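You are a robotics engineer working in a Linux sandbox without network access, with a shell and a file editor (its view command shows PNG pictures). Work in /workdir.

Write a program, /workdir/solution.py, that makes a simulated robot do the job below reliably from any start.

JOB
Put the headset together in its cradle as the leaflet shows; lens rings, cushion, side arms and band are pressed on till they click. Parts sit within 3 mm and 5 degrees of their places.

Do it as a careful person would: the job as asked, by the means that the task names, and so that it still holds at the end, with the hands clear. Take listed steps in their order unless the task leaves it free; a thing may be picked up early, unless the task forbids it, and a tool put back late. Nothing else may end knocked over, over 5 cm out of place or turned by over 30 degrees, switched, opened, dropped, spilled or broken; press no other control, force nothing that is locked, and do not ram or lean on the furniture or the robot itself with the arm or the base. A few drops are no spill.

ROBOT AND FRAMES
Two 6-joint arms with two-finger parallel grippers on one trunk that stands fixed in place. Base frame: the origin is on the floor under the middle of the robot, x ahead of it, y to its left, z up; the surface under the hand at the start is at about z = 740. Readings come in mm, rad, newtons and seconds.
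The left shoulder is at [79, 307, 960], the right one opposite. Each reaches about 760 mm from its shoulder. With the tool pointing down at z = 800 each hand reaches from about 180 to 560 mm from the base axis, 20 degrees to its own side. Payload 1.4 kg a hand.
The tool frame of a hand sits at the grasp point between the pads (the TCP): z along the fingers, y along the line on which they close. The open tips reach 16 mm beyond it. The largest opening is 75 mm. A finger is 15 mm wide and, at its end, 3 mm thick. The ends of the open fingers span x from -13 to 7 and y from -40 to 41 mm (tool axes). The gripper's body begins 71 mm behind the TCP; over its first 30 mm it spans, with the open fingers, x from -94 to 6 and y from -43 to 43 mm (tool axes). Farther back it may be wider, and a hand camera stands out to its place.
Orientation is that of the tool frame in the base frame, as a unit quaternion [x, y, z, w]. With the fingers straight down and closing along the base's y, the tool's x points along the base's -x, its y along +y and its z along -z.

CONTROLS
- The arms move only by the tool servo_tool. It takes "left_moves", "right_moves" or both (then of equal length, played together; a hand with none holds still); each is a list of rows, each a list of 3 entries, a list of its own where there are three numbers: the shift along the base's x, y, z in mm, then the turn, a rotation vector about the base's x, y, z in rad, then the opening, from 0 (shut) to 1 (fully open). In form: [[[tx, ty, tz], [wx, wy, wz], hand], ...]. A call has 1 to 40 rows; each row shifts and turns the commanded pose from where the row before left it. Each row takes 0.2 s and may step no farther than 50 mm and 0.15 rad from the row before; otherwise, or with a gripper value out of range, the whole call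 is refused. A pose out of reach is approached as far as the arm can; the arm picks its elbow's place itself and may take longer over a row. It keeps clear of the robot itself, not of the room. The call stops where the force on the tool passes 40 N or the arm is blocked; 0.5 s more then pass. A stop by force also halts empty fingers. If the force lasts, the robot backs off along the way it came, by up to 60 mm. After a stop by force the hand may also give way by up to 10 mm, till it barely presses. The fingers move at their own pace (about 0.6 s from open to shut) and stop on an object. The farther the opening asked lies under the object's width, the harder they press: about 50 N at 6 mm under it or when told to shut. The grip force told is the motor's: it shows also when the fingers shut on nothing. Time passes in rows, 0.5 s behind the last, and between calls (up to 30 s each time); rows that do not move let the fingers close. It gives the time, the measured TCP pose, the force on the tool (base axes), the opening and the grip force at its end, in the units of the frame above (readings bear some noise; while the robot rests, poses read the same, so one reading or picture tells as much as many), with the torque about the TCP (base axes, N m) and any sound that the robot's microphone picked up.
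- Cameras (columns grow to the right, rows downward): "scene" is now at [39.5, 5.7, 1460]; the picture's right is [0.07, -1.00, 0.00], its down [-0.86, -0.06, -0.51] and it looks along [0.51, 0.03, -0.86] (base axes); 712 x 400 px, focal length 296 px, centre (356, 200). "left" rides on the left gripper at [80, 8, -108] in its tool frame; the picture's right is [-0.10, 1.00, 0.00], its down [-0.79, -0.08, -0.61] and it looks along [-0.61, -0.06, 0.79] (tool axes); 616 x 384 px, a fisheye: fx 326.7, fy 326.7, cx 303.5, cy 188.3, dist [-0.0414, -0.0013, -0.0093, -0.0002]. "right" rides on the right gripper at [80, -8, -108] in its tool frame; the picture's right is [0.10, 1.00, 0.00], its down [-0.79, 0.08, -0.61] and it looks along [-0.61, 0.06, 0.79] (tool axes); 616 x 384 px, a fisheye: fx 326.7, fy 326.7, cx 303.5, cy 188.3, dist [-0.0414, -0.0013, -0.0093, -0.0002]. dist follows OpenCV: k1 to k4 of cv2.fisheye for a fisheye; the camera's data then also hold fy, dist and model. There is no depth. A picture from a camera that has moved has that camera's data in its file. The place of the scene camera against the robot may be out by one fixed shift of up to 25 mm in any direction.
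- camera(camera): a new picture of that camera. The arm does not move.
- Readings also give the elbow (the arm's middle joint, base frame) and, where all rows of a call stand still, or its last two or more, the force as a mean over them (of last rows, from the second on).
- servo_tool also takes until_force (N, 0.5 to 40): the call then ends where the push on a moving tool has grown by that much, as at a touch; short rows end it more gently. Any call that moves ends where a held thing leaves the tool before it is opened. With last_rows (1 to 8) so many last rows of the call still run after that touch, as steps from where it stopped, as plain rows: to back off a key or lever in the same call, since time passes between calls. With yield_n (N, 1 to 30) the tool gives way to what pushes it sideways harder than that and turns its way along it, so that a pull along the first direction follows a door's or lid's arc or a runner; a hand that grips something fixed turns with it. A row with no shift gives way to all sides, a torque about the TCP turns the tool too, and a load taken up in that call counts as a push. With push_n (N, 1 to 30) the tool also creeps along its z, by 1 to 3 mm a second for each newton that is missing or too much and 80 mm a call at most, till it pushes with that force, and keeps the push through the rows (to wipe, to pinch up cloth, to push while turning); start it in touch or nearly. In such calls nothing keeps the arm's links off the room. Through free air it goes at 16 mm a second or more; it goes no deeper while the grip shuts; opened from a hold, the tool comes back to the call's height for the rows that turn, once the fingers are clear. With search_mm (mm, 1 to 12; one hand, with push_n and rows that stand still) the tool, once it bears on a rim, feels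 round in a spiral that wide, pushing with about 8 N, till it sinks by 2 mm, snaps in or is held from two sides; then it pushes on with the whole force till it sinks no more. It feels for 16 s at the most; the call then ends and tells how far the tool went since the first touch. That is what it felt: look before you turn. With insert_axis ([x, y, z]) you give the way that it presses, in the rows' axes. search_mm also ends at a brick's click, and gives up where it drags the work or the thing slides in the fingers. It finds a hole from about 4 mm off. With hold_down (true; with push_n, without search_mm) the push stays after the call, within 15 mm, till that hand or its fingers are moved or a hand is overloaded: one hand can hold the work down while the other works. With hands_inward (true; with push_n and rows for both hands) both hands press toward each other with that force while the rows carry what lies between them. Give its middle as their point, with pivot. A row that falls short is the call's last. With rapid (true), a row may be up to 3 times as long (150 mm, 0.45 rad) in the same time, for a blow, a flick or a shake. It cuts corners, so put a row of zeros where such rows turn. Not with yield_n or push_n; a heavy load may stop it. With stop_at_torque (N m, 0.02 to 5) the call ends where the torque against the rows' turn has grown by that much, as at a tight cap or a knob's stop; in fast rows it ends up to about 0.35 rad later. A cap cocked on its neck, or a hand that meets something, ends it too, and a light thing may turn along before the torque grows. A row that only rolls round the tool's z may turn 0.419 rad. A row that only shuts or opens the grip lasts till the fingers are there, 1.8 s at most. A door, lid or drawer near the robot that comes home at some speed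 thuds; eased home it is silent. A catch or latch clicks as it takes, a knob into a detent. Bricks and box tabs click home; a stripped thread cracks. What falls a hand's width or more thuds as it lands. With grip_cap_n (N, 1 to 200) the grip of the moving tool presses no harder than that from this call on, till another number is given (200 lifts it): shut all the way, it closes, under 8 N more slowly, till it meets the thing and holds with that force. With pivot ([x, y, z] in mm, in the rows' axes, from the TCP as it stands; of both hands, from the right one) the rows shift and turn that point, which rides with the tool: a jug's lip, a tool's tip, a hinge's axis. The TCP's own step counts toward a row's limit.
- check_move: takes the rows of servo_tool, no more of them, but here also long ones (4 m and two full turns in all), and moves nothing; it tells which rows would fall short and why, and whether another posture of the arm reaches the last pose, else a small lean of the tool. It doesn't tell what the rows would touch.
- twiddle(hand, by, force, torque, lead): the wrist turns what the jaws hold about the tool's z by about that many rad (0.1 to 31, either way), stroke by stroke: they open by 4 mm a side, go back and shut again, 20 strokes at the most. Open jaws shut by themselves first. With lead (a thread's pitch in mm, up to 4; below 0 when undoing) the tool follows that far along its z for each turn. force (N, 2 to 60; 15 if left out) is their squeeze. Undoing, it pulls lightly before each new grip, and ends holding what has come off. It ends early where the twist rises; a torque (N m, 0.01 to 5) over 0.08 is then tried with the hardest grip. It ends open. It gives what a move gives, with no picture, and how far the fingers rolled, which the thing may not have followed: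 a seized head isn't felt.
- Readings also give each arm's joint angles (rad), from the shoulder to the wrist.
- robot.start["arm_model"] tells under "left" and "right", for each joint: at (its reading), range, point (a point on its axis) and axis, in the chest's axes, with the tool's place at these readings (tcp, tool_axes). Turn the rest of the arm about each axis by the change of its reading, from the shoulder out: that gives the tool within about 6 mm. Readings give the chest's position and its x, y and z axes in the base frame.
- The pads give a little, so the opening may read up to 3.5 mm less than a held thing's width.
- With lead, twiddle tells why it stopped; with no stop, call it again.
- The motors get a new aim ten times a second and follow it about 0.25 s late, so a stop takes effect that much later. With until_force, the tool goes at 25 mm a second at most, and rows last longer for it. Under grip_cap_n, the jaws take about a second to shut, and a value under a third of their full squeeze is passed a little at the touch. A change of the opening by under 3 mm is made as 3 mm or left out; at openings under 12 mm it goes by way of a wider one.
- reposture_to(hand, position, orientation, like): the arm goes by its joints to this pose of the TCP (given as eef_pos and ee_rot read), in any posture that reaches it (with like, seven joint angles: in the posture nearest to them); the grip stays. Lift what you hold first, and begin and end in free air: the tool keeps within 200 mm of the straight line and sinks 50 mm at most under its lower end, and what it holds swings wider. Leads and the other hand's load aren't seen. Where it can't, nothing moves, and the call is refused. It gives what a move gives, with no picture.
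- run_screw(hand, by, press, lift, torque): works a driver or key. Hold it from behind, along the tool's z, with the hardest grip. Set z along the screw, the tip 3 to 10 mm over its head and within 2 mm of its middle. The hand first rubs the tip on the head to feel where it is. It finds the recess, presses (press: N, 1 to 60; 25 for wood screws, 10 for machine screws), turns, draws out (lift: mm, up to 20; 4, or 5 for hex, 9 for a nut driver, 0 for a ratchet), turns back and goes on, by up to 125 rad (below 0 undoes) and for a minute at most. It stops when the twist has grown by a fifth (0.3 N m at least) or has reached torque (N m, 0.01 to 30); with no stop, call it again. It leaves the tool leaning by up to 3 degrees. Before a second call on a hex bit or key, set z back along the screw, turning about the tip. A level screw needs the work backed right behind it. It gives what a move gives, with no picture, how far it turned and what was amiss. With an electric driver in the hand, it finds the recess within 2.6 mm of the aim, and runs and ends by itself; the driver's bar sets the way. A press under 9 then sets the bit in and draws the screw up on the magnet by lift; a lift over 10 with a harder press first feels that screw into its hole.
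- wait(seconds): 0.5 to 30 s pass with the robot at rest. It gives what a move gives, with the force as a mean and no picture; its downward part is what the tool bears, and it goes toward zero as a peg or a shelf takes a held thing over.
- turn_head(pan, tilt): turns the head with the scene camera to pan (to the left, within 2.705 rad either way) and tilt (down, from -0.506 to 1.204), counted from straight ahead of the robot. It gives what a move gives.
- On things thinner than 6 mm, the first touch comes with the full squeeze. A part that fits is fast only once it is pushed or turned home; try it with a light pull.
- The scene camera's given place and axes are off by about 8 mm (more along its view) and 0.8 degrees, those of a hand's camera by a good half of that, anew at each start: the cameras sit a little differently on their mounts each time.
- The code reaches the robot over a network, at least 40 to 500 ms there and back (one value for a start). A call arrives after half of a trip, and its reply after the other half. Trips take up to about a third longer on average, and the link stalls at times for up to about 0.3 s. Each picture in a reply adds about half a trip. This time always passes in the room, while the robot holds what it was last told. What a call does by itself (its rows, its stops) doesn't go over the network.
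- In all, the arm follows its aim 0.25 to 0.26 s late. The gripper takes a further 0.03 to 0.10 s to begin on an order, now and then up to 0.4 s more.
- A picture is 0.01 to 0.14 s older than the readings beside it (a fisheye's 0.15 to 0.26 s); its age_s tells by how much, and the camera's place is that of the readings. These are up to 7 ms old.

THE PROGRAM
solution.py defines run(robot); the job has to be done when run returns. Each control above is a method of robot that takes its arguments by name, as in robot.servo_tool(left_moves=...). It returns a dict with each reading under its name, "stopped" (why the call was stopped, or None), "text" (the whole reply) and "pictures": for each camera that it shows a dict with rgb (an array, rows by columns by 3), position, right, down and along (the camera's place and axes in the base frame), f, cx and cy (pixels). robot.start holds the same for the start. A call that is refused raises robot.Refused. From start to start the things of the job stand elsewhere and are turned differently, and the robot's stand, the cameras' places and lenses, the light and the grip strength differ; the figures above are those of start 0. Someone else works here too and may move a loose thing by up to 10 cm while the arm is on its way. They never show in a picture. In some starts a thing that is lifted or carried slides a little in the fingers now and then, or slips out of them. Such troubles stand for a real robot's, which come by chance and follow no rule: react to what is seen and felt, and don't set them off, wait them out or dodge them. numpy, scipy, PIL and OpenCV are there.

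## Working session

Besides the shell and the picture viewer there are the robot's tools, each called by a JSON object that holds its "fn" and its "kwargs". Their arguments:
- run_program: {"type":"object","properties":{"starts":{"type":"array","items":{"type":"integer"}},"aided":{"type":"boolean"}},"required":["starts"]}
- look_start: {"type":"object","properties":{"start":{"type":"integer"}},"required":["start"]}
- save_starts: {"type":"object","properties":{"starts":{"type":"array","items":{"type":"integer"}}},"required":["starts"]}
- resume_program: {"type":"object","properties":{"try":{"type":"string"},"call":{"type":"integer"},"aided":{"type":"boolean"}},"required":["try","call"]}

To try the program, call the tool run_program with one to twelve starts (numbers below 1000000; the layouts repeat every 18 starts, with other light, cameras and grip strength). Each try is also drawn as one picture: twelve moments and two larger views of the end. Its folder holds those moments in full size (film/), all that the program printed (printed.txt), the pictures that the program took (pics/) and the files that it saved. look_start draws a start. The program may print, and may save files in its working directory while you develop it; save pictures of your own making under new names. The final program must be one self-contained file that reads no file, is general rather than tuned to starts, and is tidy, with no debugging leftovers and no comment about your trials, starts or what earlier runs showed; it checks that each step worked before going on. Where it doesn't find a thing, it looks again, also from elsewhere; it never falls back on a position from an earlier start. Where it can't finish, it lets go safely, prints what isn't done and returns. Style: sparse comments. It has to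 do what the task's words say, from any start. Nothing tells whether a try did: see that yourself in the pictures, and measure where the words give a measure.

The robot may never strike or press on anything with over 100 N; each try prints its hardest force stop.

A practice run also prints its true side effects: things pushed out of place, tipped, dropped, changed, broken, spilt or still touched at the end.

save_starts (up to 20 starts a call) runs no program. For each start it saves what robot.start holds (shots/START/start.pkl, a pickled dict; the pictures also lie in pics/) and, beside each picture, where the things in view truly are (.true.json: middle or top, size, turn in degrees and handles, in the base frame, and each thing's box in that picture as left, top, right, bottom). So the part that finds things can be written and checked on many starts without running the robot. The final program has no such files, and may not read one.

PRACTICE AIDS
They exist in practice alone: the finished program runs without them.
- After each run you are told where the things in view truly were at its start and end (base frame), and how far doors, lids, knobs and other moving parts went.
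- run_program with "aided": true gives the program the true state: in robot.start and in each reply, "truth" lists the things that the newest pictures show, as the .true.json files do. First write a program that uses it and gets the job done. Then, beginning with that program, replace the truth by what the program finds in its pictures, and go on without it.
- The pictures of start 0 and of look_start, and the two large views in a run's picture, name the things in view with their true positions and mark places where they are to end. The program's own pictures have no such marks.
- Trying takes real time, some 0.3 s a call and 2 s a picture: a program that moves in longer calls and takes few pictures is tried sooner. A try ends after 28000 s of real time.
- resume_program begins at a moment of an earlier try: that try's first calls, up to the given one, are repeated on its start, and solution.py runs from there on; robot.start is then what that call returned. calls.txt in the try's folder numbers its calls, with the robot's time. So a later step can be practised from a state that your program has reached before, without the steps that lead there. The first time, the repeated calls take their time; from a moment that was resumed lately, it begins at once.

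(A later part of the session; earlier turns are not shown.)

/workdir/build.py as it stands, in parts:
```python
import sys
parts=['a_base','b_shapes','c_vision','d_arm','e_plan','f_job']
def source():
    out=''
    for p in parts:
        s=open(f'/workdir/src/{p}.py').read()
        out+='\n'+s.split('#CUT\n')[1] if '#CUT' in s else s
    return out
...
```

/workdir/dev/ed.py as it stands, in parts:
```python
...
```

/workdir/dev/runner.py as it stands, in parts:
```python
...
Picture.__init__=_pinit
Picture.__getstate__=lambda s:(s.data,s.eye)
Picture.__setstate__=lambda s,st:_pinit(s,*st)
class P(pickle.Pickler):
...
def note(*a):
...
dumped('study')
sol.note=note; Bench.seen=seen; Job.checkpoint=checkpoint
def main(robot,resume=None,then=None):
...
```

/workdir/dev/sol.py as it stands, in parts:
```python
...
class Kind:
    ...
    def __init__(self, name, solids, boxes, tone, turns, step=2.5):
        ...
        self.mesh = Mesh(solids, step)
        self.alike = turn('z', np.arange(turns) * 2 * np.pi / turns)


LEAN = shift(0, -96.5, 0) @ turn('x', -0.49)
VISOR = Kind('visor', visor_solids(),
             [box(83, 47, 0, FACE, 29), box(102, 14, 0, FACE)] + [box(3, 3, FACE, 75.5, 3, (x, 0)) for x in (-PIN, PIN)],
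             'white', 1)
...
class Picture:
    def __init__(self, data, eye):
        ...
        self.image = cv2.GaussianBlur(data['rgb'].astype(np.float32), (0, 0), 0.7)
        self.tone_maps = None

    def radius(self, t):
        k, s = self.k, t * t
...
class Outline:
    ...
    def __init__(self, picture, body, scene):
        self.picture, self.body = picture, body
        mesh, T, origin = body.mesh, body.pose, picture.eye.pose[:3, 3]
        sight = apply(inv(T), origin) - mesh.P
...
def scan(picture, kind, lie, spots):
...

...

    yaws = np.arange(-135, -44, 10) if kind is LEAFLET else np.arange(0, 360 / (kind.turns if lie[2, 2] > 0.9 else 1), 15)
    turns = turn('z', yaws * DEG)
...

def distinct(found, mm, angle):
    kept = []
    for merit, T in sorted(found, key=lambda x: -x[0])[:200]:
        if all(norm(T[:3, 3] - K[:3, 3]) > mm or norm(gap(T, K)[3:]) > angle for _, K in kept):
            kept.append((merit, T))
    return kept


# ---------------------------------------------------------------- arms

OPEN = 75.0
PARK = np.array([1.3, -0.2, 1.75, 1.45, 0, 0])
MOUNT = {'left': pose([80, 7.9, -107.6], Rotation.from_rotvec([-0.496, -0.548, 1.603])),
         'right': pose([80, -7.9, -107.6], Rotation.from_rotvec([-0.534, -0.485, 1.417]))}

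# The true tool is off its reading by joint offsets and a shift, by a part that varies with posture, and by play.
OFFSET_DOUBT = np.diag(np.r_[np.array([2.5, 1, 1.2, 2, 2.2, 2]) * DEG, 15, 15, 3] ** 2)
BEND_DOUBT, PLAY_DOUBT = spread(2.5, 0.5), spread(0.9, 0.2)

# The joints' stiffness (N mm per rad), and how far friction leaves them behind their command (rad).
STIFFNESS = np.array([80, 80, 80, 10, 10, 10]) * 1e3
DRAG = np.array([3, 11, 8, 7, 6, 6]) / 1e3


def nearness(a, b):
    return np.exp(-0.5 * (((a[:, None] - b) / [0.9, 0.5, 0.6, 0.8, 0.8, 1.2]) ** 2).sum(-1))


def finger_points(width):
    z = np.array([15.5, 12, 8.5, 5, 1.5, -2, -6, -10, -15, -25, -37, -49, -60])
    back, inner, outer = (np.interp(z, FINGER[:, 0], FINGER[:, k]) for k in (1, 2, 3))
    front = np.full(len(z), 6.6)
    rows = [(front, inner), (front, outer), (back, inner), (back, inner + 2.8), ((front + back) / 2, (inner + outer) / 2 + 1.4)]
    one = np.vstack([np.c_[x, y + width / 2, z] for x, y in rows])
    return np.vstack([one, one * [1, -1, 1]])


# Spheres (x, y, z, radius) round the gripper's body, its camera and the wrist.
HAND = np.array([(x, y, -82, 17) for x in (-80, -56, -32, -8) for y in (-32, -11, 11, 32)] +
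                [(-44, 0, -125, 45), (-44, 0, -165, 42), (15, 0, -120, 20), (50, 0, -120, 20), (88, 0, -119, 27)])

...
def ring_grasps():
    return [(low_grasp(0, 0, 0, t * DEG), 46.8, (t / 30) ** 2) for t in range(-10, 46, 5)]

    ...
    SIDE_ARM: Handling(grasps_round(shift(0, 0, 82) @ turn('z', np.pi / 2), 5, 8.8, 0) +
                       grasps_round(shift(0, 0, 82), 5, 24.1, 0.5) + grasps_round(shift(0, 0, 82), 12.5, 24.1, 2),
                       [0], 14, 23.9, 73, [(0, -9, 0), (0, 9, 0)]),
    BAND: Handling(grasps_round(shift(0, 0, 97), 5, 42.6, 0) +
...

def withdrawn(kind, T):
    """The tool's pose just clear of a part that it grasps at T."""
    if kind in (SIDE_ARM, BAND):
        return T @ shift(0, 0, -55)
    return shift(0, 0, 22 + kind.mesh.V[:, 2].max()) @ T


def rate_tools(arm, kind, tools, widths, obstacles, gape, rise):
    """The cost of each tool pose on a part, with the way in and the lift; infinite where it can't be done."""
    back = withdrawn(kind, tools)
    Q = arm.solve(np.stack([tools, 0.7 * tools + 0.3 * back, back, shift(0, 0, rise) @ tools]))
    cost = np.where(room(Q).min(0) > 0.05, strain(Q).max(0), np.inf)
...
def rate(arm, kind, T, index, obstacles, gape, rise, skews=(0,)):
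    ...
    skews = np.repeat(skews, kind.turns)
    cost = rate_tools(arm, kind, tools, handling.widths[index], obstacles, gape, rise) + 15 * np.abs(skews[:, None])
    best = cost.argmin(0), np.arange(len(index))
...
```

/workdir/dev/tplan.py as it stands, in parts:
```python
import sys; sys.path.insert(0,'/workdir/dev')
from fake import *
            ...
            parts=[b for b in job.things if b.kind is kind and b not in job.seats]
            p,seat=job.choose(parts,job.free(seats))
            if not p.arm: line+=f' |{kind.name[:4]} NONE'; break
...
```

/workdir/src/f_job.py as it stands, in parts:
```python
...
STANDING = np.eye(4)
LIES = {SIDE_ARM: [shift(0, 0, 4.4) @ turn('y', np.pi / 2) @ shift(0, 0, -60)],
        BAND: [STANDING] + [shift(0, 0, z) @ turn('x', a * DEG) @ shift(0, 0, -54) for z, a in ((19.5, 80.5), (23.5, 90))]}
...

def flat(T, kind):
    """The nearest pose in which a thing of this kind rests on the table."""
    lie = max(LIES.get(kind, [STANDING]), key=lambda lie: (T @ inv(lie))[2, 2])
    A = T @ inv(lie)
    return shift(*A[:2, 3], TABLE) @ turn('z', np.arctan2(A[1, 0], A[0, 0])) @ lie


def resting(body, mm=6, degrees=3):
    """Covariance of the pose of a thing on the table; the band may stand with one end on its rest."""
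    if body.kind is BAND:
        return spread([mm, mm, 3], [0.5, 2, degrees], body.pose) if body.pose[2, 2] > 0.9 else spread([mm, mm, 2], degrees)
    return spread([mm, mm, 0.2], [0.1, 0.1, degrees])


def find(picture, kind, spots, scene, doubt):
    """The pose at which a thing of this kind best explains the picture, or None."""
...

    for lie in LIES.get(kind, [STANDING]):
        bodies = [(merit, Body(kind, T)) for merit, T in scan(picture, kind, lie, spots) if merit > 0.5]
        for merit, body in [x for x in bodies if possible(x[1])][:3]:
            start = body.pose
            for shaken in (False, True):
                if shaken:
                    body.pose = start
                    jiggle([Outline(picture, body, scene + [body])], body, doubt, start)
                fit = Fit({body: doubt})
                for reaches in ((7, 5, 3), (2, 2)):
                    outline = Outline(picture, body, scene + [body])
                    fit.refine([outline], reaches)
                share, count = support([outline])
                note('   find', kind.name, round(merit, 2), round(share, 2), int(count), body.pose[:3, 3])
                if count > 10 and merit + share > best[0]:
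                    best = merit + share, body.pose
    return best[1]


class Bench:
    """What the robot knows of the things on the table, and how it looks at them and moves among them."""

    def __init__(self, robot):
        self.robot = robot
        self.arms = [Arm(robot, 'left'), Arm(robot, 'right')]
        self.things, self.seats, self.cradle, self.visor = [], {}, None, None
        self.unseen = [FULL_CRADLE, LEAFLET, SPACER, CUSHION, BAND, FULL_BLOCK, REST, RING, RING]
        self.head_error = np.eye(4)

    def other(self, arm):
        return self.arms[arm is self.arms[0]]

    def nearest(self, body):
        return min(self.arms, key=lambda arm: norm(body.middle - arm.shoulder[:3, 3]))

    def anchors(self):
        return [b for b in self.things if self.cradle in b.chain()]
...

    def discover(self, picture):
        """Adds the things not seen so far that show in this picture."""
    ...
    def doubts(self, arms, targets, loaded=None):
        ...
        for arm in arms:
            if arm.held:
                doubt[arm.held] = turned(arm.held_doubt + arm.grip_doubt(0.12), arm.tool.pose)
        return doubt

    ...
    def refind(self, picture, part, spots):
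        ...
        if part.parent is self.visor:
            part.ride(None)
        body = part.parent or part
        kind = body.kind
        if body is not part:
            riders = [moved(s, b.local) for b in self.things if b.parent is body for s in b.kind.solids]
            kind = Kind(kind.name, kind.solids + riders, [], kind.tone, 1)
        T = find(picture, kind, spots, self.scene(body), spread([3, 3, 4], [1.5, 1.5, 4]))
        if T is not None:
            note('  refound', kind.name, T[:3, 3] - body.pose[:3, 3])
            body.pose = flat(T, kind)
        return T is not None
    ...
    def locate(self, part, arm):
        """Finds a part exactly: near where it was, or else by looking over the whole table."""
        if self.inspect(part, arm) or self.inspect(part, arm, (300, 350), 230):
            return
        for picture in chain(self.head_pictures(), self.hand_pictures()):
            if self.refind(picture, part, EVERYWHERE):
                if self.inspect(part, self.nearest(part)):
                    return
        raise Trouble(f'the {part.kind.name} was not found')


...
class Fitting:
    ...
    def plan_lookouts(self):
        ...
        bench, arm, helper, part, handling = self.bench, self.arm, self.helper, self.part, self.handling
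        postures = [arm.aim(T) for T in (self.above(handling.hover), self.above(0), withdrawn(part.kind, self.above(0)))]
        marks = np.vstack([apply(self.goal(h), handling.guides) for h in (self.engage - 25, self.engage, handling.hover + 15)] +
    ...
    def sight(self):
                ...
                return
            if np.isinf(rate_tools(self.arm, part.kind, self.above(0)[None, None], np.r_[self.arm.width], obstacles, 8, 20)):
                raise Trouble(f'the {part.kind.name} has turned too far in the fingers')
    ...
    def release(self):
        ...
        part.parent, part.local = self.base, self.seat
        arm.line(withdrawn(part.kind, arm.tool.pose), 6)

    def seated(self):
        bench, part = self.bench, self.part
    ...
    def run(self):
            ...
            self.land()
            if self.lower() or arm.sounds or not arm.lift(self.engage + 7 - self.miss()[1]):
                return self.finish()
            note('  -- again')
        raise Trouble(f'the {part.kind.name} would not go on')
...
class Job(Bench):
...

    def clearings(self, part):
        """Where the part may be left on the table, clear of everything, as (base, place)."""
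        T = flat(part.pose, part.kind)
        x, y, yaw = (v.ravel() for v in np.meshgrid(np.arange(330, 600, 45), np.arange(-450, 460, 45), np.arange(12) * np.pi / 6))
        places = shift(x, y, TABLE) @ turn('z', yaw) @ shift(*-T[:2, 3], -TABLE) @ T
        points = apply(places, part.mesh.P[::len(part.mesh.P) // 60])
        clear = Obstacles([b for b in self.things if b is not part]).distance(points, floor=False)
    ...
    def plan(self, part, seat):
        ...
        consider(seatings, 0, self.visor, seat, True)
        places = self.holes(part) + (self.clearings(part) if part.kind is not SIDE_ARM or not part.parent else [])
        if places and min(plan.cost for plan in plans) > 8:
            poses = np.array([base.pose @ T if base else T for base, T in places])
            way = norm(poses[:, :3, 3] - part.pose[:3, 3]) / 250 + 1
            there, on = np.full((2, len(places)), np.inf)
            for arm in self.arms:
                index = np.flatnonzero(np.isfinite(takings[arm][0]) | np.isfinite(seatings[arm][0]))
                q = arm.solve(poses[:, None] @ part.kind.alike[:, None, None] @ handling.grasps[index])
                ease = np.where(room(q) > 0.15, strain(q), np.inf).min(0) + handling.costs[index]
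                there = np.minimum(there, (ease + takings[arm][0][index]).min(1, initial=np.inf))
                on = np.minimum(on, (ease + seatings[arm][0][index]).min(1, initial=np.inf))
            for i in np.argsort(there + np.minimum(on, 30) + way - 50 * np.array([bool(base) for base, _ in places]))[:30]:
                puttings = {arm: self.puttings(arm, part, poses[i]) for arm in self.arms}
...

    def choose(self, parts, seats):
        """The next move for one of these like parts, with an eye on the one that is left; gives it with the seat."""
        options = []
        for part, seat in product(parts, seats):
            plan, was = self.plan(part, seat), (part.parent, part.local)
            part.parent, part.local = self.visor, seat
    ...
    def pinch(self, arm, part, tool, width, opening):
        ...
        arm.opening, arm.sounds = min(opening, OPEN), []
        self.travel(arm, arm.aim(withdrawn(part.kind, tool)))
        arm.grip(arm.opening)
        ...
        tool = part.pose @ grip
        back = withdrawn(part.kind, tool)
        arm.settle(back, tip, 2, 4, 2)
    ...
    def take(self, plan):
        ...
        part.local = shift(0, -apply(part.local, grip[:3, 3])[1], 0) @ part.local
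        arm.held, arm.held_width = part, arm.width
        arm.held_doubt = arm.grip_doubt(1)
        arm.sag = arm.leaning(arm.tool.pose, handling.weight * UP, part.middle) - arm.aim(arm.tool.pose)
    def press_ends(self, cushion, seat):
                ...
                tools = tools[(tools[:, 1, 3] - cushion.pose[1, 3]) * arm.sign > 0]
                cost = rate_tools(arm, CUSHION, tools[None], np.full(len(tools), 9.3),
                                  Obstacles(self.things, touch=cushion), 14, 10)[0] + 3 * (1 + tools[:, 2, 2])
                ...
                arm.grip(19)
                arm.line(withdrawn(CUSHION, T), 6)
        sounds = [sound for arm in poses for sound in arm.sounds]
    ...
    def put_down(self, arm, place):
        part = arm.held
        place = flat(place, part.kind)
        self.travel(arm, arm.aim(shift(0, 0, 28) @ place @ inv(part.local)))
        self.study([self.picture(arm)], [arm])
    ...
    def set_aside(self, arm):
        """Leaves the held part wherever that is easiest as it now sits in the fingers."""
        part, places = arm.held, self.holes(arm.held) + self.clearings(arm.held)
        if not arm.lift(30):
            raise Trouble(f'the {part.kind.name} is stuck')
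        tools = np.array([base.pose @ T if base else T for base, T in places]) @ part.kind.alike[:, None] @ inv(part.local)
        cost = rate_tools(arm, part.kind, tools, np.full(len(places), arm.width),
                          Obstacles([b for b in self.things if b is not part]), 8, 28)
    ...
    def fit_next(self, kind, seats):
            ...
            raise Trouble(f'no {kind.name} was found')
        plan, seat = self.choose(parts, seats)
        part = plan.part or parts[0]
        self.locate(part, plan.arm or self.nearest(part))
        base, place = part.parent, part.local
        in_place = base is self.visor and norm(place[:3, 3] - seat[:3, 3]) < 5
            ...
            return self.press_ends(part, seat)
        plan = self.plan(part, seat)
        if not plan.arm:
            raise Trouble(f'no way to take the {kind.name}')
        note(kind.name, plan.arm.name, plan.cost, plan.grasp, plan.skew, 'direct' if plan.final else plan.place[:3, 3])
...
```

View /workdir/pics/s.png

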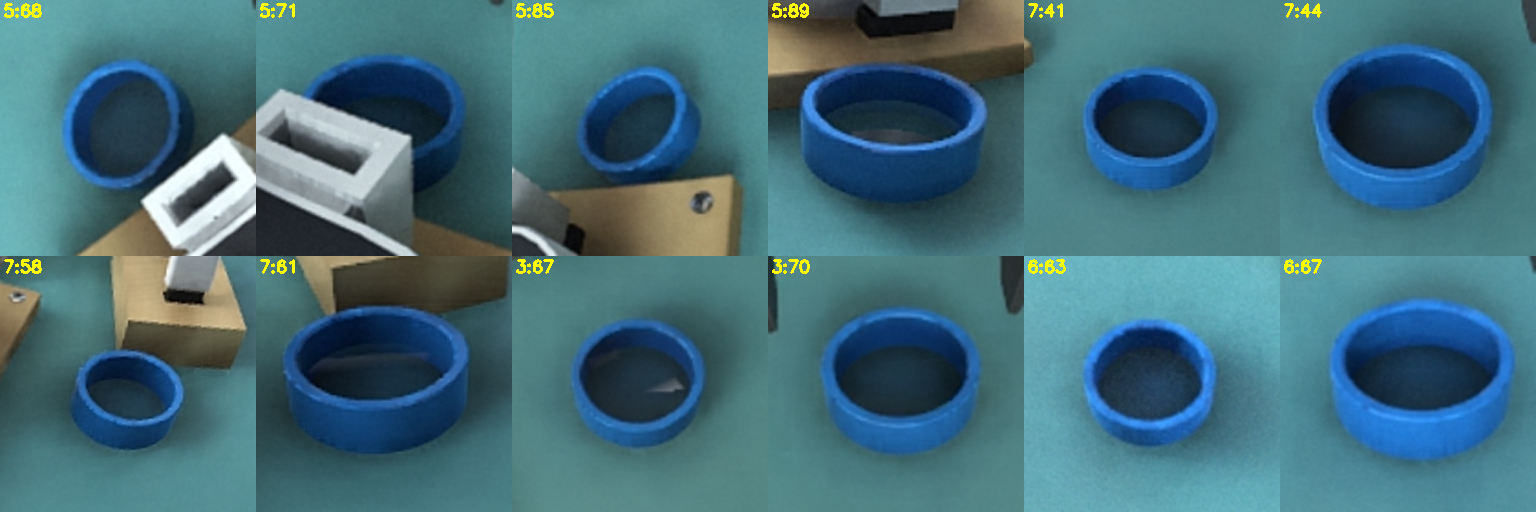

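```bash
cd /workdir && for x in "5 85" "7 58" "3 67" "6 63"; do set -- $x; echo == $1; W=110 ./nv 024_start$1 $2 'settle|study|find|checkpoint|lean|hunt|before|look|watch|grasp|refound|close|width' | head -$([ $1 = 3 -o $1 = 6 ] && echo 26 || echo 9); done
```

```text
== 5
[85] lens ring right 5.62 10 0 direct
[98] seen [2.4 -2.5 32.8 -0.7 0.5 -0.5] 0.74/69 0.63/45 blur 0.72 [-0.3 0.3 -0.6 -0.2 0.7 0.2]
[101] seen [-1.4 -1.2 15.5 -0.5 0.2 -0.2] 0.76/63 0.72/42 blur 0.44 [0.1 -0 -0 0.3 0.3 -0 ]
[107] seen [0.1 0 6.9 0.4 -0.3 -0.3] 0.76/72 0.91/55 blur 0.38 [-0.1 -0 0.1 0 -0.1 0.1]
[110] seen [-0 -0 6.9 0.5 -0 -0.2] 0.77/72 0.97/54 blur 0.37 [0 0 -0.1 -0 -0 0.1]
[113] seen [-0.1 0 6.8 0.1 -0 -0.2] 0.81/69 0.98/53 blur 0.37 [-0 0 -0 0 0.1 0.1]
[116] seen [-0 -0 6.7 -0 0.1 -0.5] 0.85/68 0.92/54 blur 0.38 [0 0 -0.1 0 0.2 0.2]
[117] -- again
[120] seen [-0.1 -0.1 12.8 -0.2 0.1 -0.1] 0.89/64 0.82/43 blur 0.39 [-0 0 -0 -0 0.1 0.2]
== 7
[58] lens ring left 5.36 9 0 direct
[71] seen [-4.9 -0.4 32.7 -0.4 0.1 0.3] 0.81/90 0.76/49 blur 0.54 [0.4 -0 -1.7 -0.1 0 -0.3]
[75] seen [0.2 -0.1 17.8 0.2 0.3 0.3] 0.78/83 0.92/48 blur 0.44 [0.3 -0.1 -0.2 -0.1 0.2 -0.3]
[80] seen [0.1 -0.4 6.5 -0.5 -0.2 0.2] 0.86/83 0.90/45 blur 0.42 [-0 0 0.1 0.1 -0.1 -0.1]
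[83] seen [0.2 -0.3 6.4 -0.5 -0.2 -0.1] 0.89/82 0.95/45 blur 0.42 [-0 0 0.1 0 0 0 ]
[86] seen [0.3 -0.2 6.5 -0.7 -0.2 0.2] 0.91/81 0.94/44 blur 0.43 [-0 0 0 -0 -0 -0]
[89] seen [-0 0.1 6.4 -0.7 -0.1 -0 ] 0.85/83 0.90/42 blur 0.42 [0 -0 -0 0.1 -0 -0 ]
[90] -- again
[93] seen [0.1 1.6 15.2 0.1 0.1 0.2] 0.73/79 0.86/41 blur 0.43 [0.2 -0.1 -0.2 0 0.3 -0.1]
== 3
[67] lens ring left 3.73 5 0 direct
[80] seen [3.8 -4.6 32.3 -0.6 -1.2 -0.6] 0.84/99 0.46/49 blur 1.31 [-1.1 0.2 0.2 -0.1 -0.6 0.4]
[86] seen [-0.3 -1 22.9 -0 -0.1 -0.6] 0.85/94 0.54/46 blur 0.58 [0.2 -0 -0.1 0.4 0.4 0.4]
[94] seen [-0.4 -1 22.5 -0.4 -0.2 -0.1] 0.88/92 0.52/46 blur 0.51 [-0 -0 0.1 0.3 0.3 0.4]
[95] -- again
[100] seen [-0.3 -0.8 22.5 -0.3 -0 -0.1] 0.87/92 0.56/45 blur 0.47 [0.1 -0 -0.1 0.1 0.3 0.1]
[108] seen [0.4 -0.2 22.5 0.2 -0.5 0.3] 0.85/93 0.55/46 blur 0.48 [0.1 0.1 -0.1 0 0.6 0.1]
[109] -- again
[114] seen [0.6 0.3 22.7 0.8 0.1 0.3] 0.86/96 0.56/47 blur 0.62 [0.3 0 -0.3 0.1 0.9 -0.1]
[122] seen [1.3 0.7 22.5 0.9 0.3 0.5] 0.85/91 0.53/46 blur 0.66 [0.3 -0 -0.2 -0.1 2.2 0.1]
[123] -- again
[128] seen [1.9 0.5 22.1 0.3 -0.2 0.3] 0.83/91 0.39/46 blur 0.72 [-0.2 -0.1 0.4 -0.2 0.8 0.2]
[131] seen [2.3 0.7 22.4 1 0.2 0.5] 0.88/93 0.61/45 blur 0.56 [0.2 -0 -0.3 -0.2 0.8 -0.2]
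[136] !! left [] stopped in row 8 (left hand): the arm was blocked; the commanded pose is now the measured one
[139] seen [5.5 0.9 22.1 2.2 0.3 0.8] 0.87/96 0.73/46 blur 0.54 [0.5 0 -0.6 -0.1 3.4 -0.6]
[140] heard snap
[140] -- again
[141] !! left [] stopped in row 1 (left hand): the arm was blocked; the commanded pose is now the measured one
[145] seen [14.5 -1 15 -0.4 -2 0.5] 0.83/96 0.76/45 blur 0.45 [0 -0.1 -0.4 0.3 0.9 -0.3]
[153] seen [17 -3.7 15.1 -0.9 -2.6 0.2] 0.83/99 0.55/48 blur 0.44 [0 -0.1 -0.1 0.1 0.8 -0.3]
[154] !! left [] stopped in row 3 (left hand): the arm was blocked; the commanded pose is now the measured one
[155] opened [19.4 -3.5 20.8 -1.6 -3.2 0.4]
[185] TROUBLE the lens ring was not found
[216] TROUBLE the lens ring was not found
[218] spacer left 3.79 1 0 direct
[228] DROP spacer [432.7 178.2 851.7] 0
== 6
[63] lens ring left 4.29 7 0 direct
[77] seen [-1.7 -1.8 33.8 -0.3 0.2 0.4] 0.76/88 0.88/47 blur 0.56 [-0.3 -0 -0.8 0 0.1 -0.5]
[82] seen [3.4 -2.3 24.2 -0.9 -1.2 0.4] 0.72/89 0.69/52 blur 0.45 [-0.1 0.1 0.1 -0.2 -0.1 -0.3]
[90] seen [4 -2.7 24 -0.3 -0.6 0.8] 0.78/90 0.68/52 blur 0.54 [0.2 -0.1 -0.1 -0.1 1.3 -0.5]
[91] -- again
[96] seen [4.2 -3.1 24 -0.3 -0.8 0.5] 0.82/92 0.66/51 blur 0.54 [0.2 0 -0.1 -0.2 0.8 -0.4]
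[104] seen [5.3 -3.9 23.8 -0.3 -0.5 0.4] 0.84/89 0.74/50 blur 0.53 [0.2 -0.1 -0.1 0.1 2.3 -0.4]
[105] -- again
[110] seen [5.8 -4.3 23.8 -0.3 -0.8 0.3] 0.87/93 0.69/49 blur 0.57 [0.1 0 -0 -0.2 1.3 -0.2]
[118] seen [6.2 -4.9 23.6 -0.1 0.1 0.1] 0.86/91 0.68/47 blur 0.57 [0.3 -0.1 -0.3 0.2 2.6 -0.3]
[119] -- again
[124] seen [6.4 -5.1 23.9 -0.2 -1 -0.1] 0.80/88 0.68/48 blur 0.54 [0.1 0 -0.1 -0.3 1.1 0 ]
[130] !! left [] stopped in row 14 (left hand): the force on the tool passed its limit at 40 N (the readings a
[132] seen [22.9 -15.5 6.6 -3.1 -5.1 -0.2] 0.06/78 0.21/44 blur 0.76 [-0 0 -0 0 -0 -0]
[133] -- again
[134] !! left [] stopped in row 6 (left hand): the arm was blocked; the commanded pose is now the measured one
[135] !! left [] stopped in row 4 (left hand): the arm was blocked; the commanded pose is now the measured one
[137] seen [23.2 -18.1 7.6 -2.5 -5.6 -1.6] 0.07/84 0.23/45 blur 3.87 [0 0 0 -0 0 0]
[140] seen [22 -16.5 11.4 -2.8 -5.8 -1.5] 0.12/87 0.64/26 blur 1.96 [-3.1 0.5 -3.7 -0.1 -0.8 0.1]
[143] seen [22 -16.5 11.4 -2.8 -5.8 -1.4] 0.12/82 0.16/36 blur 2.02 [0 0 0 0 -0 0]
[146] seen [22 -16.4 11.4 -2.7 -5.7 -1.4] 0.15/78 0.36/39 blur 2.07 [0 -0 -0 -0 -0 -0]
[149] seen [22.1 -16.4 11.9 -2 -5.1 -1.3] 0.13/79 0.59/31 blur 1.83 [-0.4 0.1 -0.4 0.1 0.9 -0.2]
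[150] TROUBLE the lens ring could not be made out in the hand
[151] binds -5.24 [-3.5, 0.3, 10.7]
[152] binds -6.56 [-5.3, 2.3, 18.6]
[153] binds -7.42 [-4.8, 3.2, 18.3]
```

```bash
cd /workdir && cp -r src src_023 && cat > /tmp/e3.py <<'E'
import sys; sys.path.insert(0,'/workdir/dev')
from ed import edit
edit('b_shapes',
('''        self.alike = turn('z', np.arange(turns) * 2 * np.pi / turns)
''','''        self.alike = turn('z', np.arange(turns) * 2 * np.pi / turns)
        self.flip = shift(0, 0, 2 * self.mesh.middle[2]) @ turn('y', np.pi)
'''),
('''[box(83, 47, 0, FACE, 29), box(102, 14, 0, FACE)] + [box(3, 3, FACE, 75.5, 3, (x, 0)) for x in (-PIN, PIN)],''',
 '''[box(83, 47, 0, FACE, 29), box(102, 14, 0, FACE)] + [box(3, 3, FACE, 75.5, 3, (x, 0)) for x in (-PIN, PIN)] +
             [box(19, 19, FACE, 63, 19, (x, LENS[1])) for x in (-LENS[0], LENS[0])],'''))
edit('c_vision',
('''        self.tone_maps = None

''','''        self.tone_maps, self.hand = None, []

    def keep(self):
        """Fixes the camera, and the hand that it rides on, where they now are."""
        hand = Body(None, self.eye.parent.pose)
        hand.mesh = self.eye.parent.mesh
        self.eye, self.hand = Body(None, self.eye.local, hand), [hand] if hand.mesh else []
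        return self

'''),
('''        self.picture, self.body = picture, body
''','''        self.picture, self.body, scene = picture, body, scene + picture.hand
'''),
('''(kind.turns if lie[2, 2] > 0.9 else 1)''','''(kind.turns if abs(lie[2, 2]) > 0.9 else 1)'''),
('''def distinct(found, mm, angle):
    kept = []
    for merit, T in sorted(found, key=lambda x: -x[0])[:200]:
        if all(norm(T[:3, 3] - K[:3, 3]) > mm or norm(gap(T, K)[3:]) > angle for _, K in kept):
            kept.append((merit, T))
    return kept''','''def distinct(found, mm, angle):
    kept = []
    for merit, T in sorted(found, key=lambda x: -x[0])[:200]:
        if all(norm(T[:3, 3] - K[:3, 3]) > mm or norm(gap(T, K)[3:]) > angle for _, K in kept):
            kept.append((merit, T))
    return kept


class Residue:
    """What a picture shows besides the known things: how much better each tone fits each pixel than they do."""

    def __init__(self, picture, known):
        self.picture, self.origin, scene = picture, picture.eye.pose[:3, 3], known + picture.hand
        rays = picture.rays(np.stack(np.meshgrid(*[np.arange(0, n, 2) for n in picture.size]), -1))
        self.depth, owner, face = (x.reshape(rays.shape[:2]) for x in cast(self.origin, rays.reshape(-1, 3), scene))
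        expected, maps = np.zeros(owner.shape, int), picture.tones()[:, ::2, ::2]
        for k, body in enumerate(scene):
            expected[owner == k] = len(maps) if body.kind is LEAFLET else PAINT_TONE[body.mesh.paint[face[owner == k]]]
        near = [cv2.dilate(np.float32(expected == t), np.ones((3, 3))) for t in range(len(maps) + 1)]
        self.gains = self.sharp = maps - (maps * np.maximum(near[:-1], near[-1])).max(0)

    def soften(self, mm, distance):
        sigma, gains = mm * self.picture.f / distance / 2, np.maximum(self.sharp, self.sharp * min(1, 3 / mm) ** 2)
        self.gains = np.array([cv2.GaussianBlur(gain, (0, 0), sigma) for gain in gains])
        self.gains[:, [0, -1]] = self.gains[:, :, [0, -1]] = 0

    def gain(self, points, tones, slack):
        v, u = (x // 2 for x in self.picture.pixel(self.picture.project(points)))
        return self.gains[tones, v, u] * (norm(points - self.origin) < self.depth[v, u] + slack)


def seek(views, kind, middle, reach):
    """The likeliest poses, at any tilt, of a thing that shows in these residues within some reach of a place."""
    rng, mesh = np.random.default_rng(0), kind.mesh
    corners, tones = mesh.V[mesh.F] - mesh.middle, PAINT_TONE[mesh.paint]
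    area = norm(np.cross(corners[:, 1] - corners[:, 0], corners[:, 2] - corners[:, 0])) * (tones != TONES.index('other'))
    faces = np.searchsorted(np.cumsum(area), (np.arange(150) + 0.5) / 150 * area.sum())
    points = np.einsum('ni,nij->nj', rng.dirichlet([1, 1, 1], len(faces)), corners[faces])
    size = norm(points).mean()

    def soften(mm):
        for view in views:
            view.soften(mm, norm(np.r_[middle, TABLE] - view.origin))

    def merit(T, mm):
        P, N = apply(T, points), mesh.N[faces] @ np.swapaxes(T[:, :3, :3], 1, 2)
        gains = [view.gain(P, tones[faces], 3 + mm) * np.maximum((unit(view.origin - P) * N).sum(-1), 0) for view in views]
        return 4 * np.mean(gains, (0, 2)) - (np.maximum(TABLE - P[..., 2].min(1), 0) / (10 + 5 * mm)) ** 2

    soften(0.6 * size)
    spots = rng.uniform(np.r_[np.maximum(middle - reach, (250, -700)), TABLE + 5],
                        np.r_[np.minimum(middle + reach, (850, 750)), TABLE + 110], (40000, 3))
    spots = spots[np.argsort(-sum(view.gain(spots, TONES.index(kind.tone), size) for view in views))[:1500]]
    T = pose(np.tile(spots, (4, 1)), Rotation.random(6000, random_state=0))
    for mm, keep, tries in ((12, 500, 8), (7, 200, 12), (4, 80, 30), (2, 40, 40), (1, 30, 40)):
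        soften(mm)
        T = T[np.argsort(-merit(T, mm))[:keep]]
        for scale in (1, 0.8, 0.6, 0.4):
            steps = rng.normal(size=(tries, keep, 6)) * scale * mm * np.repeat([1, 1.3 / size], 3)
            steps[0] = 0
            T = nudge(np.tile(T, (tries, 1, 1)), steps.reshape(-1, 6)).reshape(tries, keep, 4, 4)
            T = T[np.array([merit(row, mm) for row in T]).argmax(0), np.arange(keep)]
    found = distinct(zip(merit(T, 1), T), 10, 0.3 if kind.turns < 3 else np.inf)
    return [(merit, T @ shift(-mesh.middle)) for merit, T in found[:4]]'''))
edit('e_plan',
('''    return [(low_grasp(0, 0, 0, t * DEG), 46.8, (t / 30) ** 2) for t in range(-10, 46, 5)]''',
 '''    upright = [(low_grasp(0, 0, 0, t * DEG), 46.8, (t / 30) ** 2 + 5 * (t < -10)) for t in range(-40, 46, 5)]
    return upright + [(RING.flip @ grasp, width, cost) for grasp, width, cost in upright]'''),
('''                       grasps_round(shift(0, 0, 82), 5, 24.1, 0.5) + grasps_round(shift(0, 0, 82), 12.5, 24.1, 2),
                       [0], 14''','''                       grasps_round(shift(0, 0, 82), 5, 24.1, 0.5) + grasps_round(shift(0, 0, 82), 12.5, 24.1, 2) +
                       grasps_round(shift(0, 0, 42), 12.5, 24.1, 5), [0, -15, 15, -28, 28], 14'''),
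('''def withdrawn(kind, T):
    """The tool's pose just clear of a part that it grasps at T."""
    if kind in (SIDE_ARM, BAND):
        return T @ shift(0, 0, -55)
    return shift(0, 0, 22 + kind.mesh.V[:, 2].max()) @ T


def rate_tools(arm, kind, tools, widths, obstacles, gape, rise):
    """The cost of each tool pose on a part, with the way in and the lift; infinite where it can't be done."""
    back = withdrawn(kind, tools)
''','''def withdrawn(kind, T, tool):
    """The pose just clear of a part at pose T, for a tool that grasps it."""
    if kind in (SIDE_ARM, BAND):
        return tool @ shift(0, 0, -55)
    side = -np.sign((T[..., :3, 2] * tool[..., :3, 2]).sum(-1, keepdims=True))
    return shift((22 + kind.mesh.V[:, 2].max()) * side * T[..., :3, 2]) @ tool


def ease(arm, tools):
    """A quick cost for many tool poses, from the arm's reach and the table alone."""
    cost = np.full(tools.shape[:-2], np.inf)
    ok = (tools[..., 2, :3] @ HAND[:, :3].T + tools[..., 2, 3:] - HAND[:, 3]).min(-1) > TABLE + 6
    q = arm.solve(tools[ok])
    cost[ok] = np.where(room(q) > 0.15, strain(q), np.inf)
    return cost


def rate_tools(arm, kind, T, tools, widths, obstacles, gape, rise):
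    """The cost of each tool pose on a part at pose T, with the way in and the lift; infinite where it can't be done."""
    back = withdrawn(kind, T, tools)
'''),
('''    cost = rate_tools(arm, kind, tools, handling''','''    cost = rate_tools(arm, kind, T, tools, handling'''))
edit('f_job',
('''LIES = {SIDE_ARM:''','''LIES = {RING: [STANDING, shift(0, 0, 23.4) @ turn('x', np.pi / 2) @ shift(0, 0, -7.1), RING.flip],
        SIDE_ARM:'''),
('''def flat(T, kind):
    """The nearest pose in which a thing of this kind rests on the table."""
    lie = max(LIES.get(kind, [STANDING]), key=lambda lie: (T @ inv(lie))[2, 2])
    A = T @ inv(lie)
    return shift(*A[:2, 3], TABLE) @ turn('z', np.arctan2(A[1, 0], A[0, 0])) @ lie
''','''def nearest_lie(T, kind):
    return max((lie @ A for lie in LIES.get(kind, [STANDING]) for A in kind.alike), key=lambda lie: T[2, :3] @ lie[2, :3])


def flat(T, kind):
    """The nearest pose in which a thing of this kind rests on the table."""
    lie = nearest_lie(T, kind)
    A = T @ inv(lie)
    return shift(*A[:2, 3], TABLE) @ turn('z', np.arctan2(A[1, 0], A[0, 0])) @ lie


def tumbled(body):
    """Whether a thing leans on another or lies on it."""
    rest = flat(body.pose, body.kind)
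    return abs(body.middle[2] - apply(rest, body.mesh.middle)[2]) > 4 or body.pose[2, :3] @ rest[2, :3] < np.cos(5 * DEG)
'''),
('''    if body.kind is BAND:
        return spread([mm, mm, 3], [0.5, 2, degrees], body.pose) if body.pose[2, 2] > 0.9 else spread([mm, mm, 2], degrees)
''','''    if body.kind is BAND and body.pose[2, 2] > 0.99:
        return spread([mm, mm, 3], [0.5, 2, degrees], body.pose)
    if body.kind is BAND or body.kind in HANDLING and tumbled(body):
        return spread([mm, mm, 2], degrees)
'''),
('''def find(picture, kind, spots, scene, doubt):''','''def find(picture, kind, spots, scene, doubt, lie=STANDING):'''),
('''    for lie in LIES.get(kind, [STANDING]):
        bodies = [(merit, Body(kind, T)) for merit, T in scan(picture, kind, lie, spots) if merit > 0.5]
        for merit, body in [x for x in bodies if possible(x[1])][:3]:
            start = body.pose
            for shaken in (False, True):
                if shaken:
                    body.pose = start
                    jiggle([Outline(picture, body, scene + [body])], body, doubt, start)
                fit = Fit({body: doubt})
                for reaches in ((7, 5, 3), (2, 2)):
                    outline = Outline(picture, body, scene + [body])
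                    fit.refine([outline], reaches)
                share, count = support([outline])
                note('   find', kind.name, round(merit, 2), round(share, 2), int(count), body.pose[:3, 3])
                if count > 10 and merit + share > best[0]:
                    best = merit + share, body.pose
    return best[1]
''','''    bodies = [(merit, Body(kind, T)) for merit, T in scan(picture, kind, lie, spots) if merit > 0.5]
    for merit, body in [x for x in bodies if possible(x[1])][:3]:
        start = body.pose
        for shaken in (False, True):
            if shaken:
                body.pose = start
                jiggle([Outline(picture, body, scene + [body])], body, doubt, start)
            fit = Fit({body: doubt})
            for reaches in ((7, 5, 3), (2, 2)):
                outline = Outline(picture, body, scene + [body])
                fit.refine([outline], reaches)
            share, count = support([outline])
            note('   find', kind.name, round(merit, 2), round(share, 2), int(count), body.pose[:3, 3])
            if count > 10 and merit + share > best[0]:
                best = merit + share, body.pose
    return best[1]


def find_fallen(views, kind, known, middle, reach):
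    """The pose, at any tilt, at which a thing best explains several pictures, and the share of its edges found."""
    pictures, options = [view.picture for view in views], []
    hands = {p.eye.parent: p.eye.parent.pose for p in pictures}
    for merit, T in seek(views, kind, middle, reach):
        for body in [Body(kind, T), Body(kind, T @ kind.flip)]:
            if kind in (RING, SPACER) and body.pose[2, 2] < 0:
                continue
            doubt = {body: spread(4, 4), **{hand: spread(1.5, 0.3) for hand in hands}}
            fit = align(pictures, [body], known + [body], doubt, [(body, spread(5, 5), pictures, [body])])
            share, count = fit.support([body])
            note('   fallen', kind.name, merit, float(share), int(count), body.middle, body.pose[2, :3])
            options.append((merit + share, body.pose, share * (count > 20)))
            for hand, pose in hands.items():
                hand.pose = pose
    return max(options, key=lambda option: option[0])[1:]
'''),
('''        self.head_error = np.eye(4)
''','''        self.head_error, self.fallen = np.eye(4), None
'''),
('''    def discover(self, picture):''','''    def pictures_round(self, points, distances):
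        for heading in (0, 1.7, -1.7):
            wish = np.array([0.6 * np.cos(heading), 0.6 * np.sin(heading), -0.8])
            for arm in sorted(self.arms, key=lambda arm: norm(points.mean(0) - 300 * wish - arm.shoulder[:3, 3])):
                self.park(self.other(arm))
                if self.view(arm, points, distances, lambda ahead: 12 * ahead @ wish, self.fallen):
                    picture = self.picture(arm)
                    self.study([picture], [arm])
                    yield picture
                    break

    def discover(self, picture):'''),
('''        T = find(picture, kind, spots, self.scene(body), spread([3, 3, 4], [1.5, 1.5, 4]))
        if T is not None:
            note('  refound', kind.name, T[:3, 3] - body.pose[:3, 3])
''','''        T = find(picture, kind, spots, self.scene(body), spread([3, 3, 4], [1.5, 1.5, 4]), nearest_lie(body.pose, kind))
        if T is not None:
            note('  refound', kind.name, T[:3, 3] - body.pose[:3, 3])
            if kind is RING and T[:3, 2] @ body.pose[:3, 2] < 0:
                T = T @ kind.flip
'''),
('''        """Finds a part exactly: near where it was, or else by looking over the whole table."""
        if self.inspect(part, arm) or self.inspect(part, arm, (300, 350), 230):
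            return
        for picture in chain(self.head_pictures(), self.hand_pictures()):
            if self.refind(picture, part, EVERYWHERE):
                if self.inspect(part, self.nearest(part)):
                    return
        raise Trouble(f'the {part.kind.name} was not found')
''','''        """Finds a part exactly: as it lay, or else at any tilt, near where it was and then all over the table."""
        if part is not self.fallen and (self.inspect(part, arm) or self.inspect(part, arm, (300, 350), 230)):
            return
        part.ride(None)
        self.fallen, last, known = part, part.pose, [b for b in self.things if b is not part]
        middle = part.middle[:2]
        for pictures, reach in ((self.pictures_round(level(oblong(90, 90), TABLE + 30, middle), (330, 400)), 260),
                                (chain(self.head_pictures(), self.hand_pictures()), 1500)):
            views = [Residue(picture.keep(), known) for picture in pictures]
            self.dump(views, part, known, middle, reach)
            if views:
                part.pose = seek(views, part.kind, middle, reach)[0][1]
                pictures = self.pictures_round(apply(part.pose, part.mesh.P[::len(part.mesh.P) // 12]), (220, 270))
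                views = [Residue(picture.keep(), known) for picture in pictures]
            if views:
                self.dump(views, part, known, part.middle[:2], 90)
                part.pose, share = find_fallen(views, part.kind, known, part.middle[:2], 90)
                self.seen([v.picture for v in views], [Outline(v.picture, part, known + [part]) for v in views])
                note('  FOUND', float(share), part.middle, part.pose[2, :3], tumbled(part))
                if share > 0.55:
                    part.pose = part.pose if tumbled(part) else flat(part.pose, part.kind)
                    return
            part.pose = last
        raise Trouble(f'the {part.kind.name} was not found')

    def dump(self, *args):
        pass
'''),
('''for T in (self.above(handling.hover), self.above(0), withdrawn(part.kind, self.above(0)))]''',
 '''for T in (self.above(handling.hover), self.above(0), withdrawn(part.kind, self.goal(), self.above(0)))]'''),
('''rate_tools(self.arm, part.kind, self.above(0)[None, None]''','''rate_tools(self.arm, part.kind, self.goal(), self.above(0)[None, None]'''),
('''        arm.line(withdrawn(part.kind, arm.tool.pose), 6)

    def seated''','''        arm.line(withdrawn(part.kind, part.pose, arm.tool.pose), 6)

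    def seated'''),
('''            if self.lower() or arm.sounds or not arm.lift(self.engage + 7 - self.miss()[1]):
                return self.finish()
''','''            down = self.lower() or arm.sounds
            beside, height = self.miss()
            if down or not arm.lift(self.engage + 7 - height):
                return self.finish()
            if part.kind is RING and beside < 1.5 and 5.5 < height < 7.5:
                part.local = part.local @ RING.flip
                raise Trouble('the lens ring rests on its lens, so it is upside down')
'''),
('''            part.ride(None)
            raise Trouble(f'the {part.kind.name} does not sit''','''            bench.fallen = part
            raise Trouble(f'the {part.kind.name} does not sit'''),
('''    def clearings(self, part):
        """Where the part may be left on the table, clear of everything, as (base, place)."""
        T = flat(part.pose, part.kind)
''','''    def clearings(self, part, lies):
        """Where the part may be left on the table, clear of everything, as (base, place)."""
'''),
('''        places = shift(x, y, TABLE) @ turn('z', yaw) @ shift(*-T[:2, 3], -TABLE) @ T
''','''        places = np.vstack([shift(x, y, TABLE) @ turn('z', yaw) @ lie for lie in lies])
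'''),
('''        places = self.holes(part) + (self.clearings(part) if part.kind is not SIDE_ARM or not part.parent else [])
        if places and min(plan.cost for plan in plans) > 8:
            poses = np.array([base.pose @ T if base else T for base, T in places])
            way = norm(poses[:, :3, 3] - part.pose[:3, 3]) / 250 + 1
''','''        if min(plan.cost for plan in plans) < 8:
            return min(plans, key=lambda plan: plan.cost)
        places = self.holes(part)
        if part.kind is not SIDE_ARM or not part.parent:
            places += self.clearings(part, LIES.get(part.kind, [STANDING]))
        if places:
            poses = np.array([base.pose @ T if base else T for base, T in places])
            way = norm(poses[:, :3, 3] - part.pose[:3, 3]) / 250 + np.where(poses[:, 2, 2] > 0.9, 1, 6)
'''),
('''                q = arm.solve(poses[:, None] @ part.kind.alike[:, None, None] @ handling.grasps[index])
                ease = np.where(room(q) > 0.15, strain(q), np.inf).min(0) + handling.costs[index]
                there = np.minimum(there, (ease + takings[arm][0][index]).min(1, initial=np.inf))
                on = np.minimum(on, (ease + seatings[arm][0][index]).min(1, initial=np.inf))
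''','''                for A in part.kind.alike:
                    cost = ease(arm, poses[:, None] @ (A @ handling.grasps[index])) + handling.costs[index]
                    there = np.minimum(there, (cost + takings[arm][0][index]).min(1, initial=np.inf))
                    on = np.minimum(on, (cost + seatings[arm][0][index]).min(1, initial=np.inf))
'''),
('''    def choose(self, parts, seats):
        """The next move for one of these like parts, with an eye on the one that is left; gives it with the seat."""
        options = []
        for part, seat in product(parts, seats):
''','''    def choose(self, firsts, parts, seats):
        """The best first move among these like parts, with an eye on the one that is left; gives it with the seat."""
        options = []
        for part, seat in product(firsts, seats):
'''),
('''        self.travel(arm, arm.aim(withdrawn(part.kind, tool)))''','''        self.travel(arm, arm.aim(withdrawn(part.kind, part.pose, tool)))'''),
('''        back = withdrawn(part.kind, tool)''','''        back = withdrawn(part.kind, part.pose, tool)'''),
('''        arm.held, arm.held_width = part, arm.width
''','''        arm.held, arm.held_width, self.fallen = part, arm.width, None
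'''),
('''rate_tools(arm, CUSHION, tools[None]''','''rate_tools(arm, CUSHION, cushion.pose, tools[None]'''),
('''arm.line(withdrawn(CUSHION, T), 6)''','''arm.line(withdrawn(CUSHION, cushion.pose, T), 6)'''),
('''        part.ride(None)
        part.pose = flat(part.pose, part.kind)
        arm.grip(arm.held_width + HANDLING[part.kind].gape)
        arm.line(withdrawn(part.kind, arm.tool.pose), 6)
''','''        part.ride(None)
        back, part.pose = withdrawn(part.kind, part.pose, arm.tool.pose), flat(part.pose, part.kind)
        arm.grip(arm.held_width + HANDLING[part.kind].gape)
        arm.line(back, 6)
'''),
('''        part, places = arm.held, self.holes(arm.held) + self.clearings(arm.held)
''','''        part = arm.held
        places = self.holes(part) + self.clearings(part, [nearest_lie(part.pose, part.kind)])
'''),
('''        tools = np.array([base.pose @ T if base else T for base, T in places]) @ part.kind.alike[:, None] @ inv(part.local)
        cost = rate_tools(arm, part.kind, tools, np.full''','''        poses = np.array([base.pose @ T if base else T for base, T in places])
        tools = poses @ part.kind.alike[:, None] @ inv(part.local)
        cost = rate_tools(arm, part.kind, poses, shift(0, 0, 4) @ tools, np.full'''),
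('''        plan, seat = self.choose(parts, seats)
        part = plan.part or parts[0]
        self.locate(part, plan.arm or self.nearest(part))
        base, place''','''        plan = Plan(0, part=self.fallen) if self.fallen else self.choose(parts, parts, seats)[0]
        part = plan.part or parts[0]
        self.locate(part, plan.arm or self.nearest(part))
        plan, seat = self.choose([part], parts, seats)
        base, place'''),
('''        plan = self.plan(part, seat)
        if not plan.arm:
            raise''','''        if not plan.arm:
            raise'''),
('''            if arm.held:
                self.attempt(self.let_go, arm)''','''            if arm.held:
                self.fallen = arm.held
                self.attempt(self.let_go, arm)'''))
E
python3 /tmp/e3.py && python3 build.py && cat >> dev/runner.py <<'E'
def dump(self,views,part,known,middle,reach):
    if STATE['rec']:
        os.makedirs('fa',exist_ok=True); P(open(f"fa/{now():03d}.pkl",'wb')).dump((self,[v.picture for v in views],part,known,middle,reach))
Bench.dump=dump
E
python3 - <<'E'
s=open('/workdir/dev/runner.py').read()
s=s.replace("Picture.__getstate__=lambda s:(s.data,s.eye)\nPicture.__setstate__=lambda s,st:_pinit(s,*st)","Picture.__getstate__=lambda s:(s.data,s.eye,s.hand)\ndef _set(s,st): _pinit(s,*st[:2]); s.hand=st[2] if len(st)>2 else []\nPicture.__setstate__=_set")
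s=s.replace("sol.note=note;","Bench.fallen=None; sol.note=note;")
open('/workdir/dev/runner.py','w').write(s)
s=open('/workdir/dev/tplan.py').read().replace('job.choose(parts,','job.choose(parts,parts,'); open('/workdir/dev/tplan.py','w').write(s)
E
(python3 dev/tplan.py 0 1 2 3 4 5 6 7 8 > /tmp/a.txt &  python3 dev/tplan.py 9 10 11 12 13 14 15 16 17 > /tmp/b.txt; wait); cat /tmp/a.txt /tmp/b.txt | cut -c1-200
```

```text
0 |lens r5.0 |lens r4.2 |spac l4.5 |cush l6.6 via None [420. 360.] |cush l3.4 |side r3.8 |side r2.9 |band r9.0 skew-7 4s
1 |lens r5.7 |lens r4.1 |spac r3.9 |cush l3.3 |side r4.8 |side r2.8 |band r3.1 3s
2 |lens r4.5 |lens l4.0 |spac l4.8 |cush l3.2 |side r2.9 |side l2.7 |band r3.7 3s
3 |lens l4.6 |lens l3.8 |spac l3.8 |cush l2.6 |side l3.3 |side r3.1 |band r9.0 skew14 4s
4 |lens r5.5 |lens l4.0 |spac l4.2 |cush l2.8 |side l3.2 |side r2.5 |band r3.4 3s
5 |lens l4.0 |lens l6.6 |spac l3.8 |cush l3.0 |side l4.7 |side r3.1 |band r4.0 3s
6 |lens r4.2 |lens l4.1 |spac l3.9 |cush l2.7 |side l3.1 |side r2.7 |band r3.0 4s
7 |lens l4.4 |lens l3.8 |spac l3.8 |cush l2.3 |side l5.3 |side r3.1 |band r3.8 3s
8 |lens l4.8 |lens l4.4 |spac l5.0 |cush l3.5 |side r2.9 |side l2.9 |band r3.9 3s
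9 |lens l4.6 |lens r7.2 |spac l3.7 |cush l2.4 |side l4.5 |side r3.6 |band r5.9 12s
10 |lens l5.1 |lens l4.8 |spac l4.0 |cush l8.2 via None [465. 405.] |cush l3.0 |side l4.2 |side r3.9 |band r5.7 3s
11 |lens l3.5 |lens l4.1 |spac l3.6 |cush l2.9 |side l3.3 |side r2.9 |band r7.2 via None [ 510. -315.] |band r4.3 4s
12 |lens r5.3 |lens l4.0 |spac l4.2 |cush l3.1 |side l3.3 |side l2.7 |band r3.8 3s
13 |lens l6.4 |lens l5.9 |spac l8.9 |cush l16.7 via None [510. 315.] |cush l4.0 |side r4.7 |side l7.9 skew-15 |band r9.5 skew-7 4s
14 |lens l6.4 |lens l6.0 |spac l5.2 |cush l4.3 |side l4.3 |side r3.2 |band r7.0 2s
15 |lens l3.7 |lens l3.6 |spac l3.7 |cush l2.3 |side l3.3 |side r3.2 |band r6.7 3s
16 |lens l4.0 |lens r5.3 |spac l3.9 |cush l2.8 |side l3.6 |side r2.6 |band r3.8 2s
17 |lens l4.0 |lens r6.0 |spac l4.6 |cush l2.5 |side l3.1 |side r2.9 |band r4.8 3s
```

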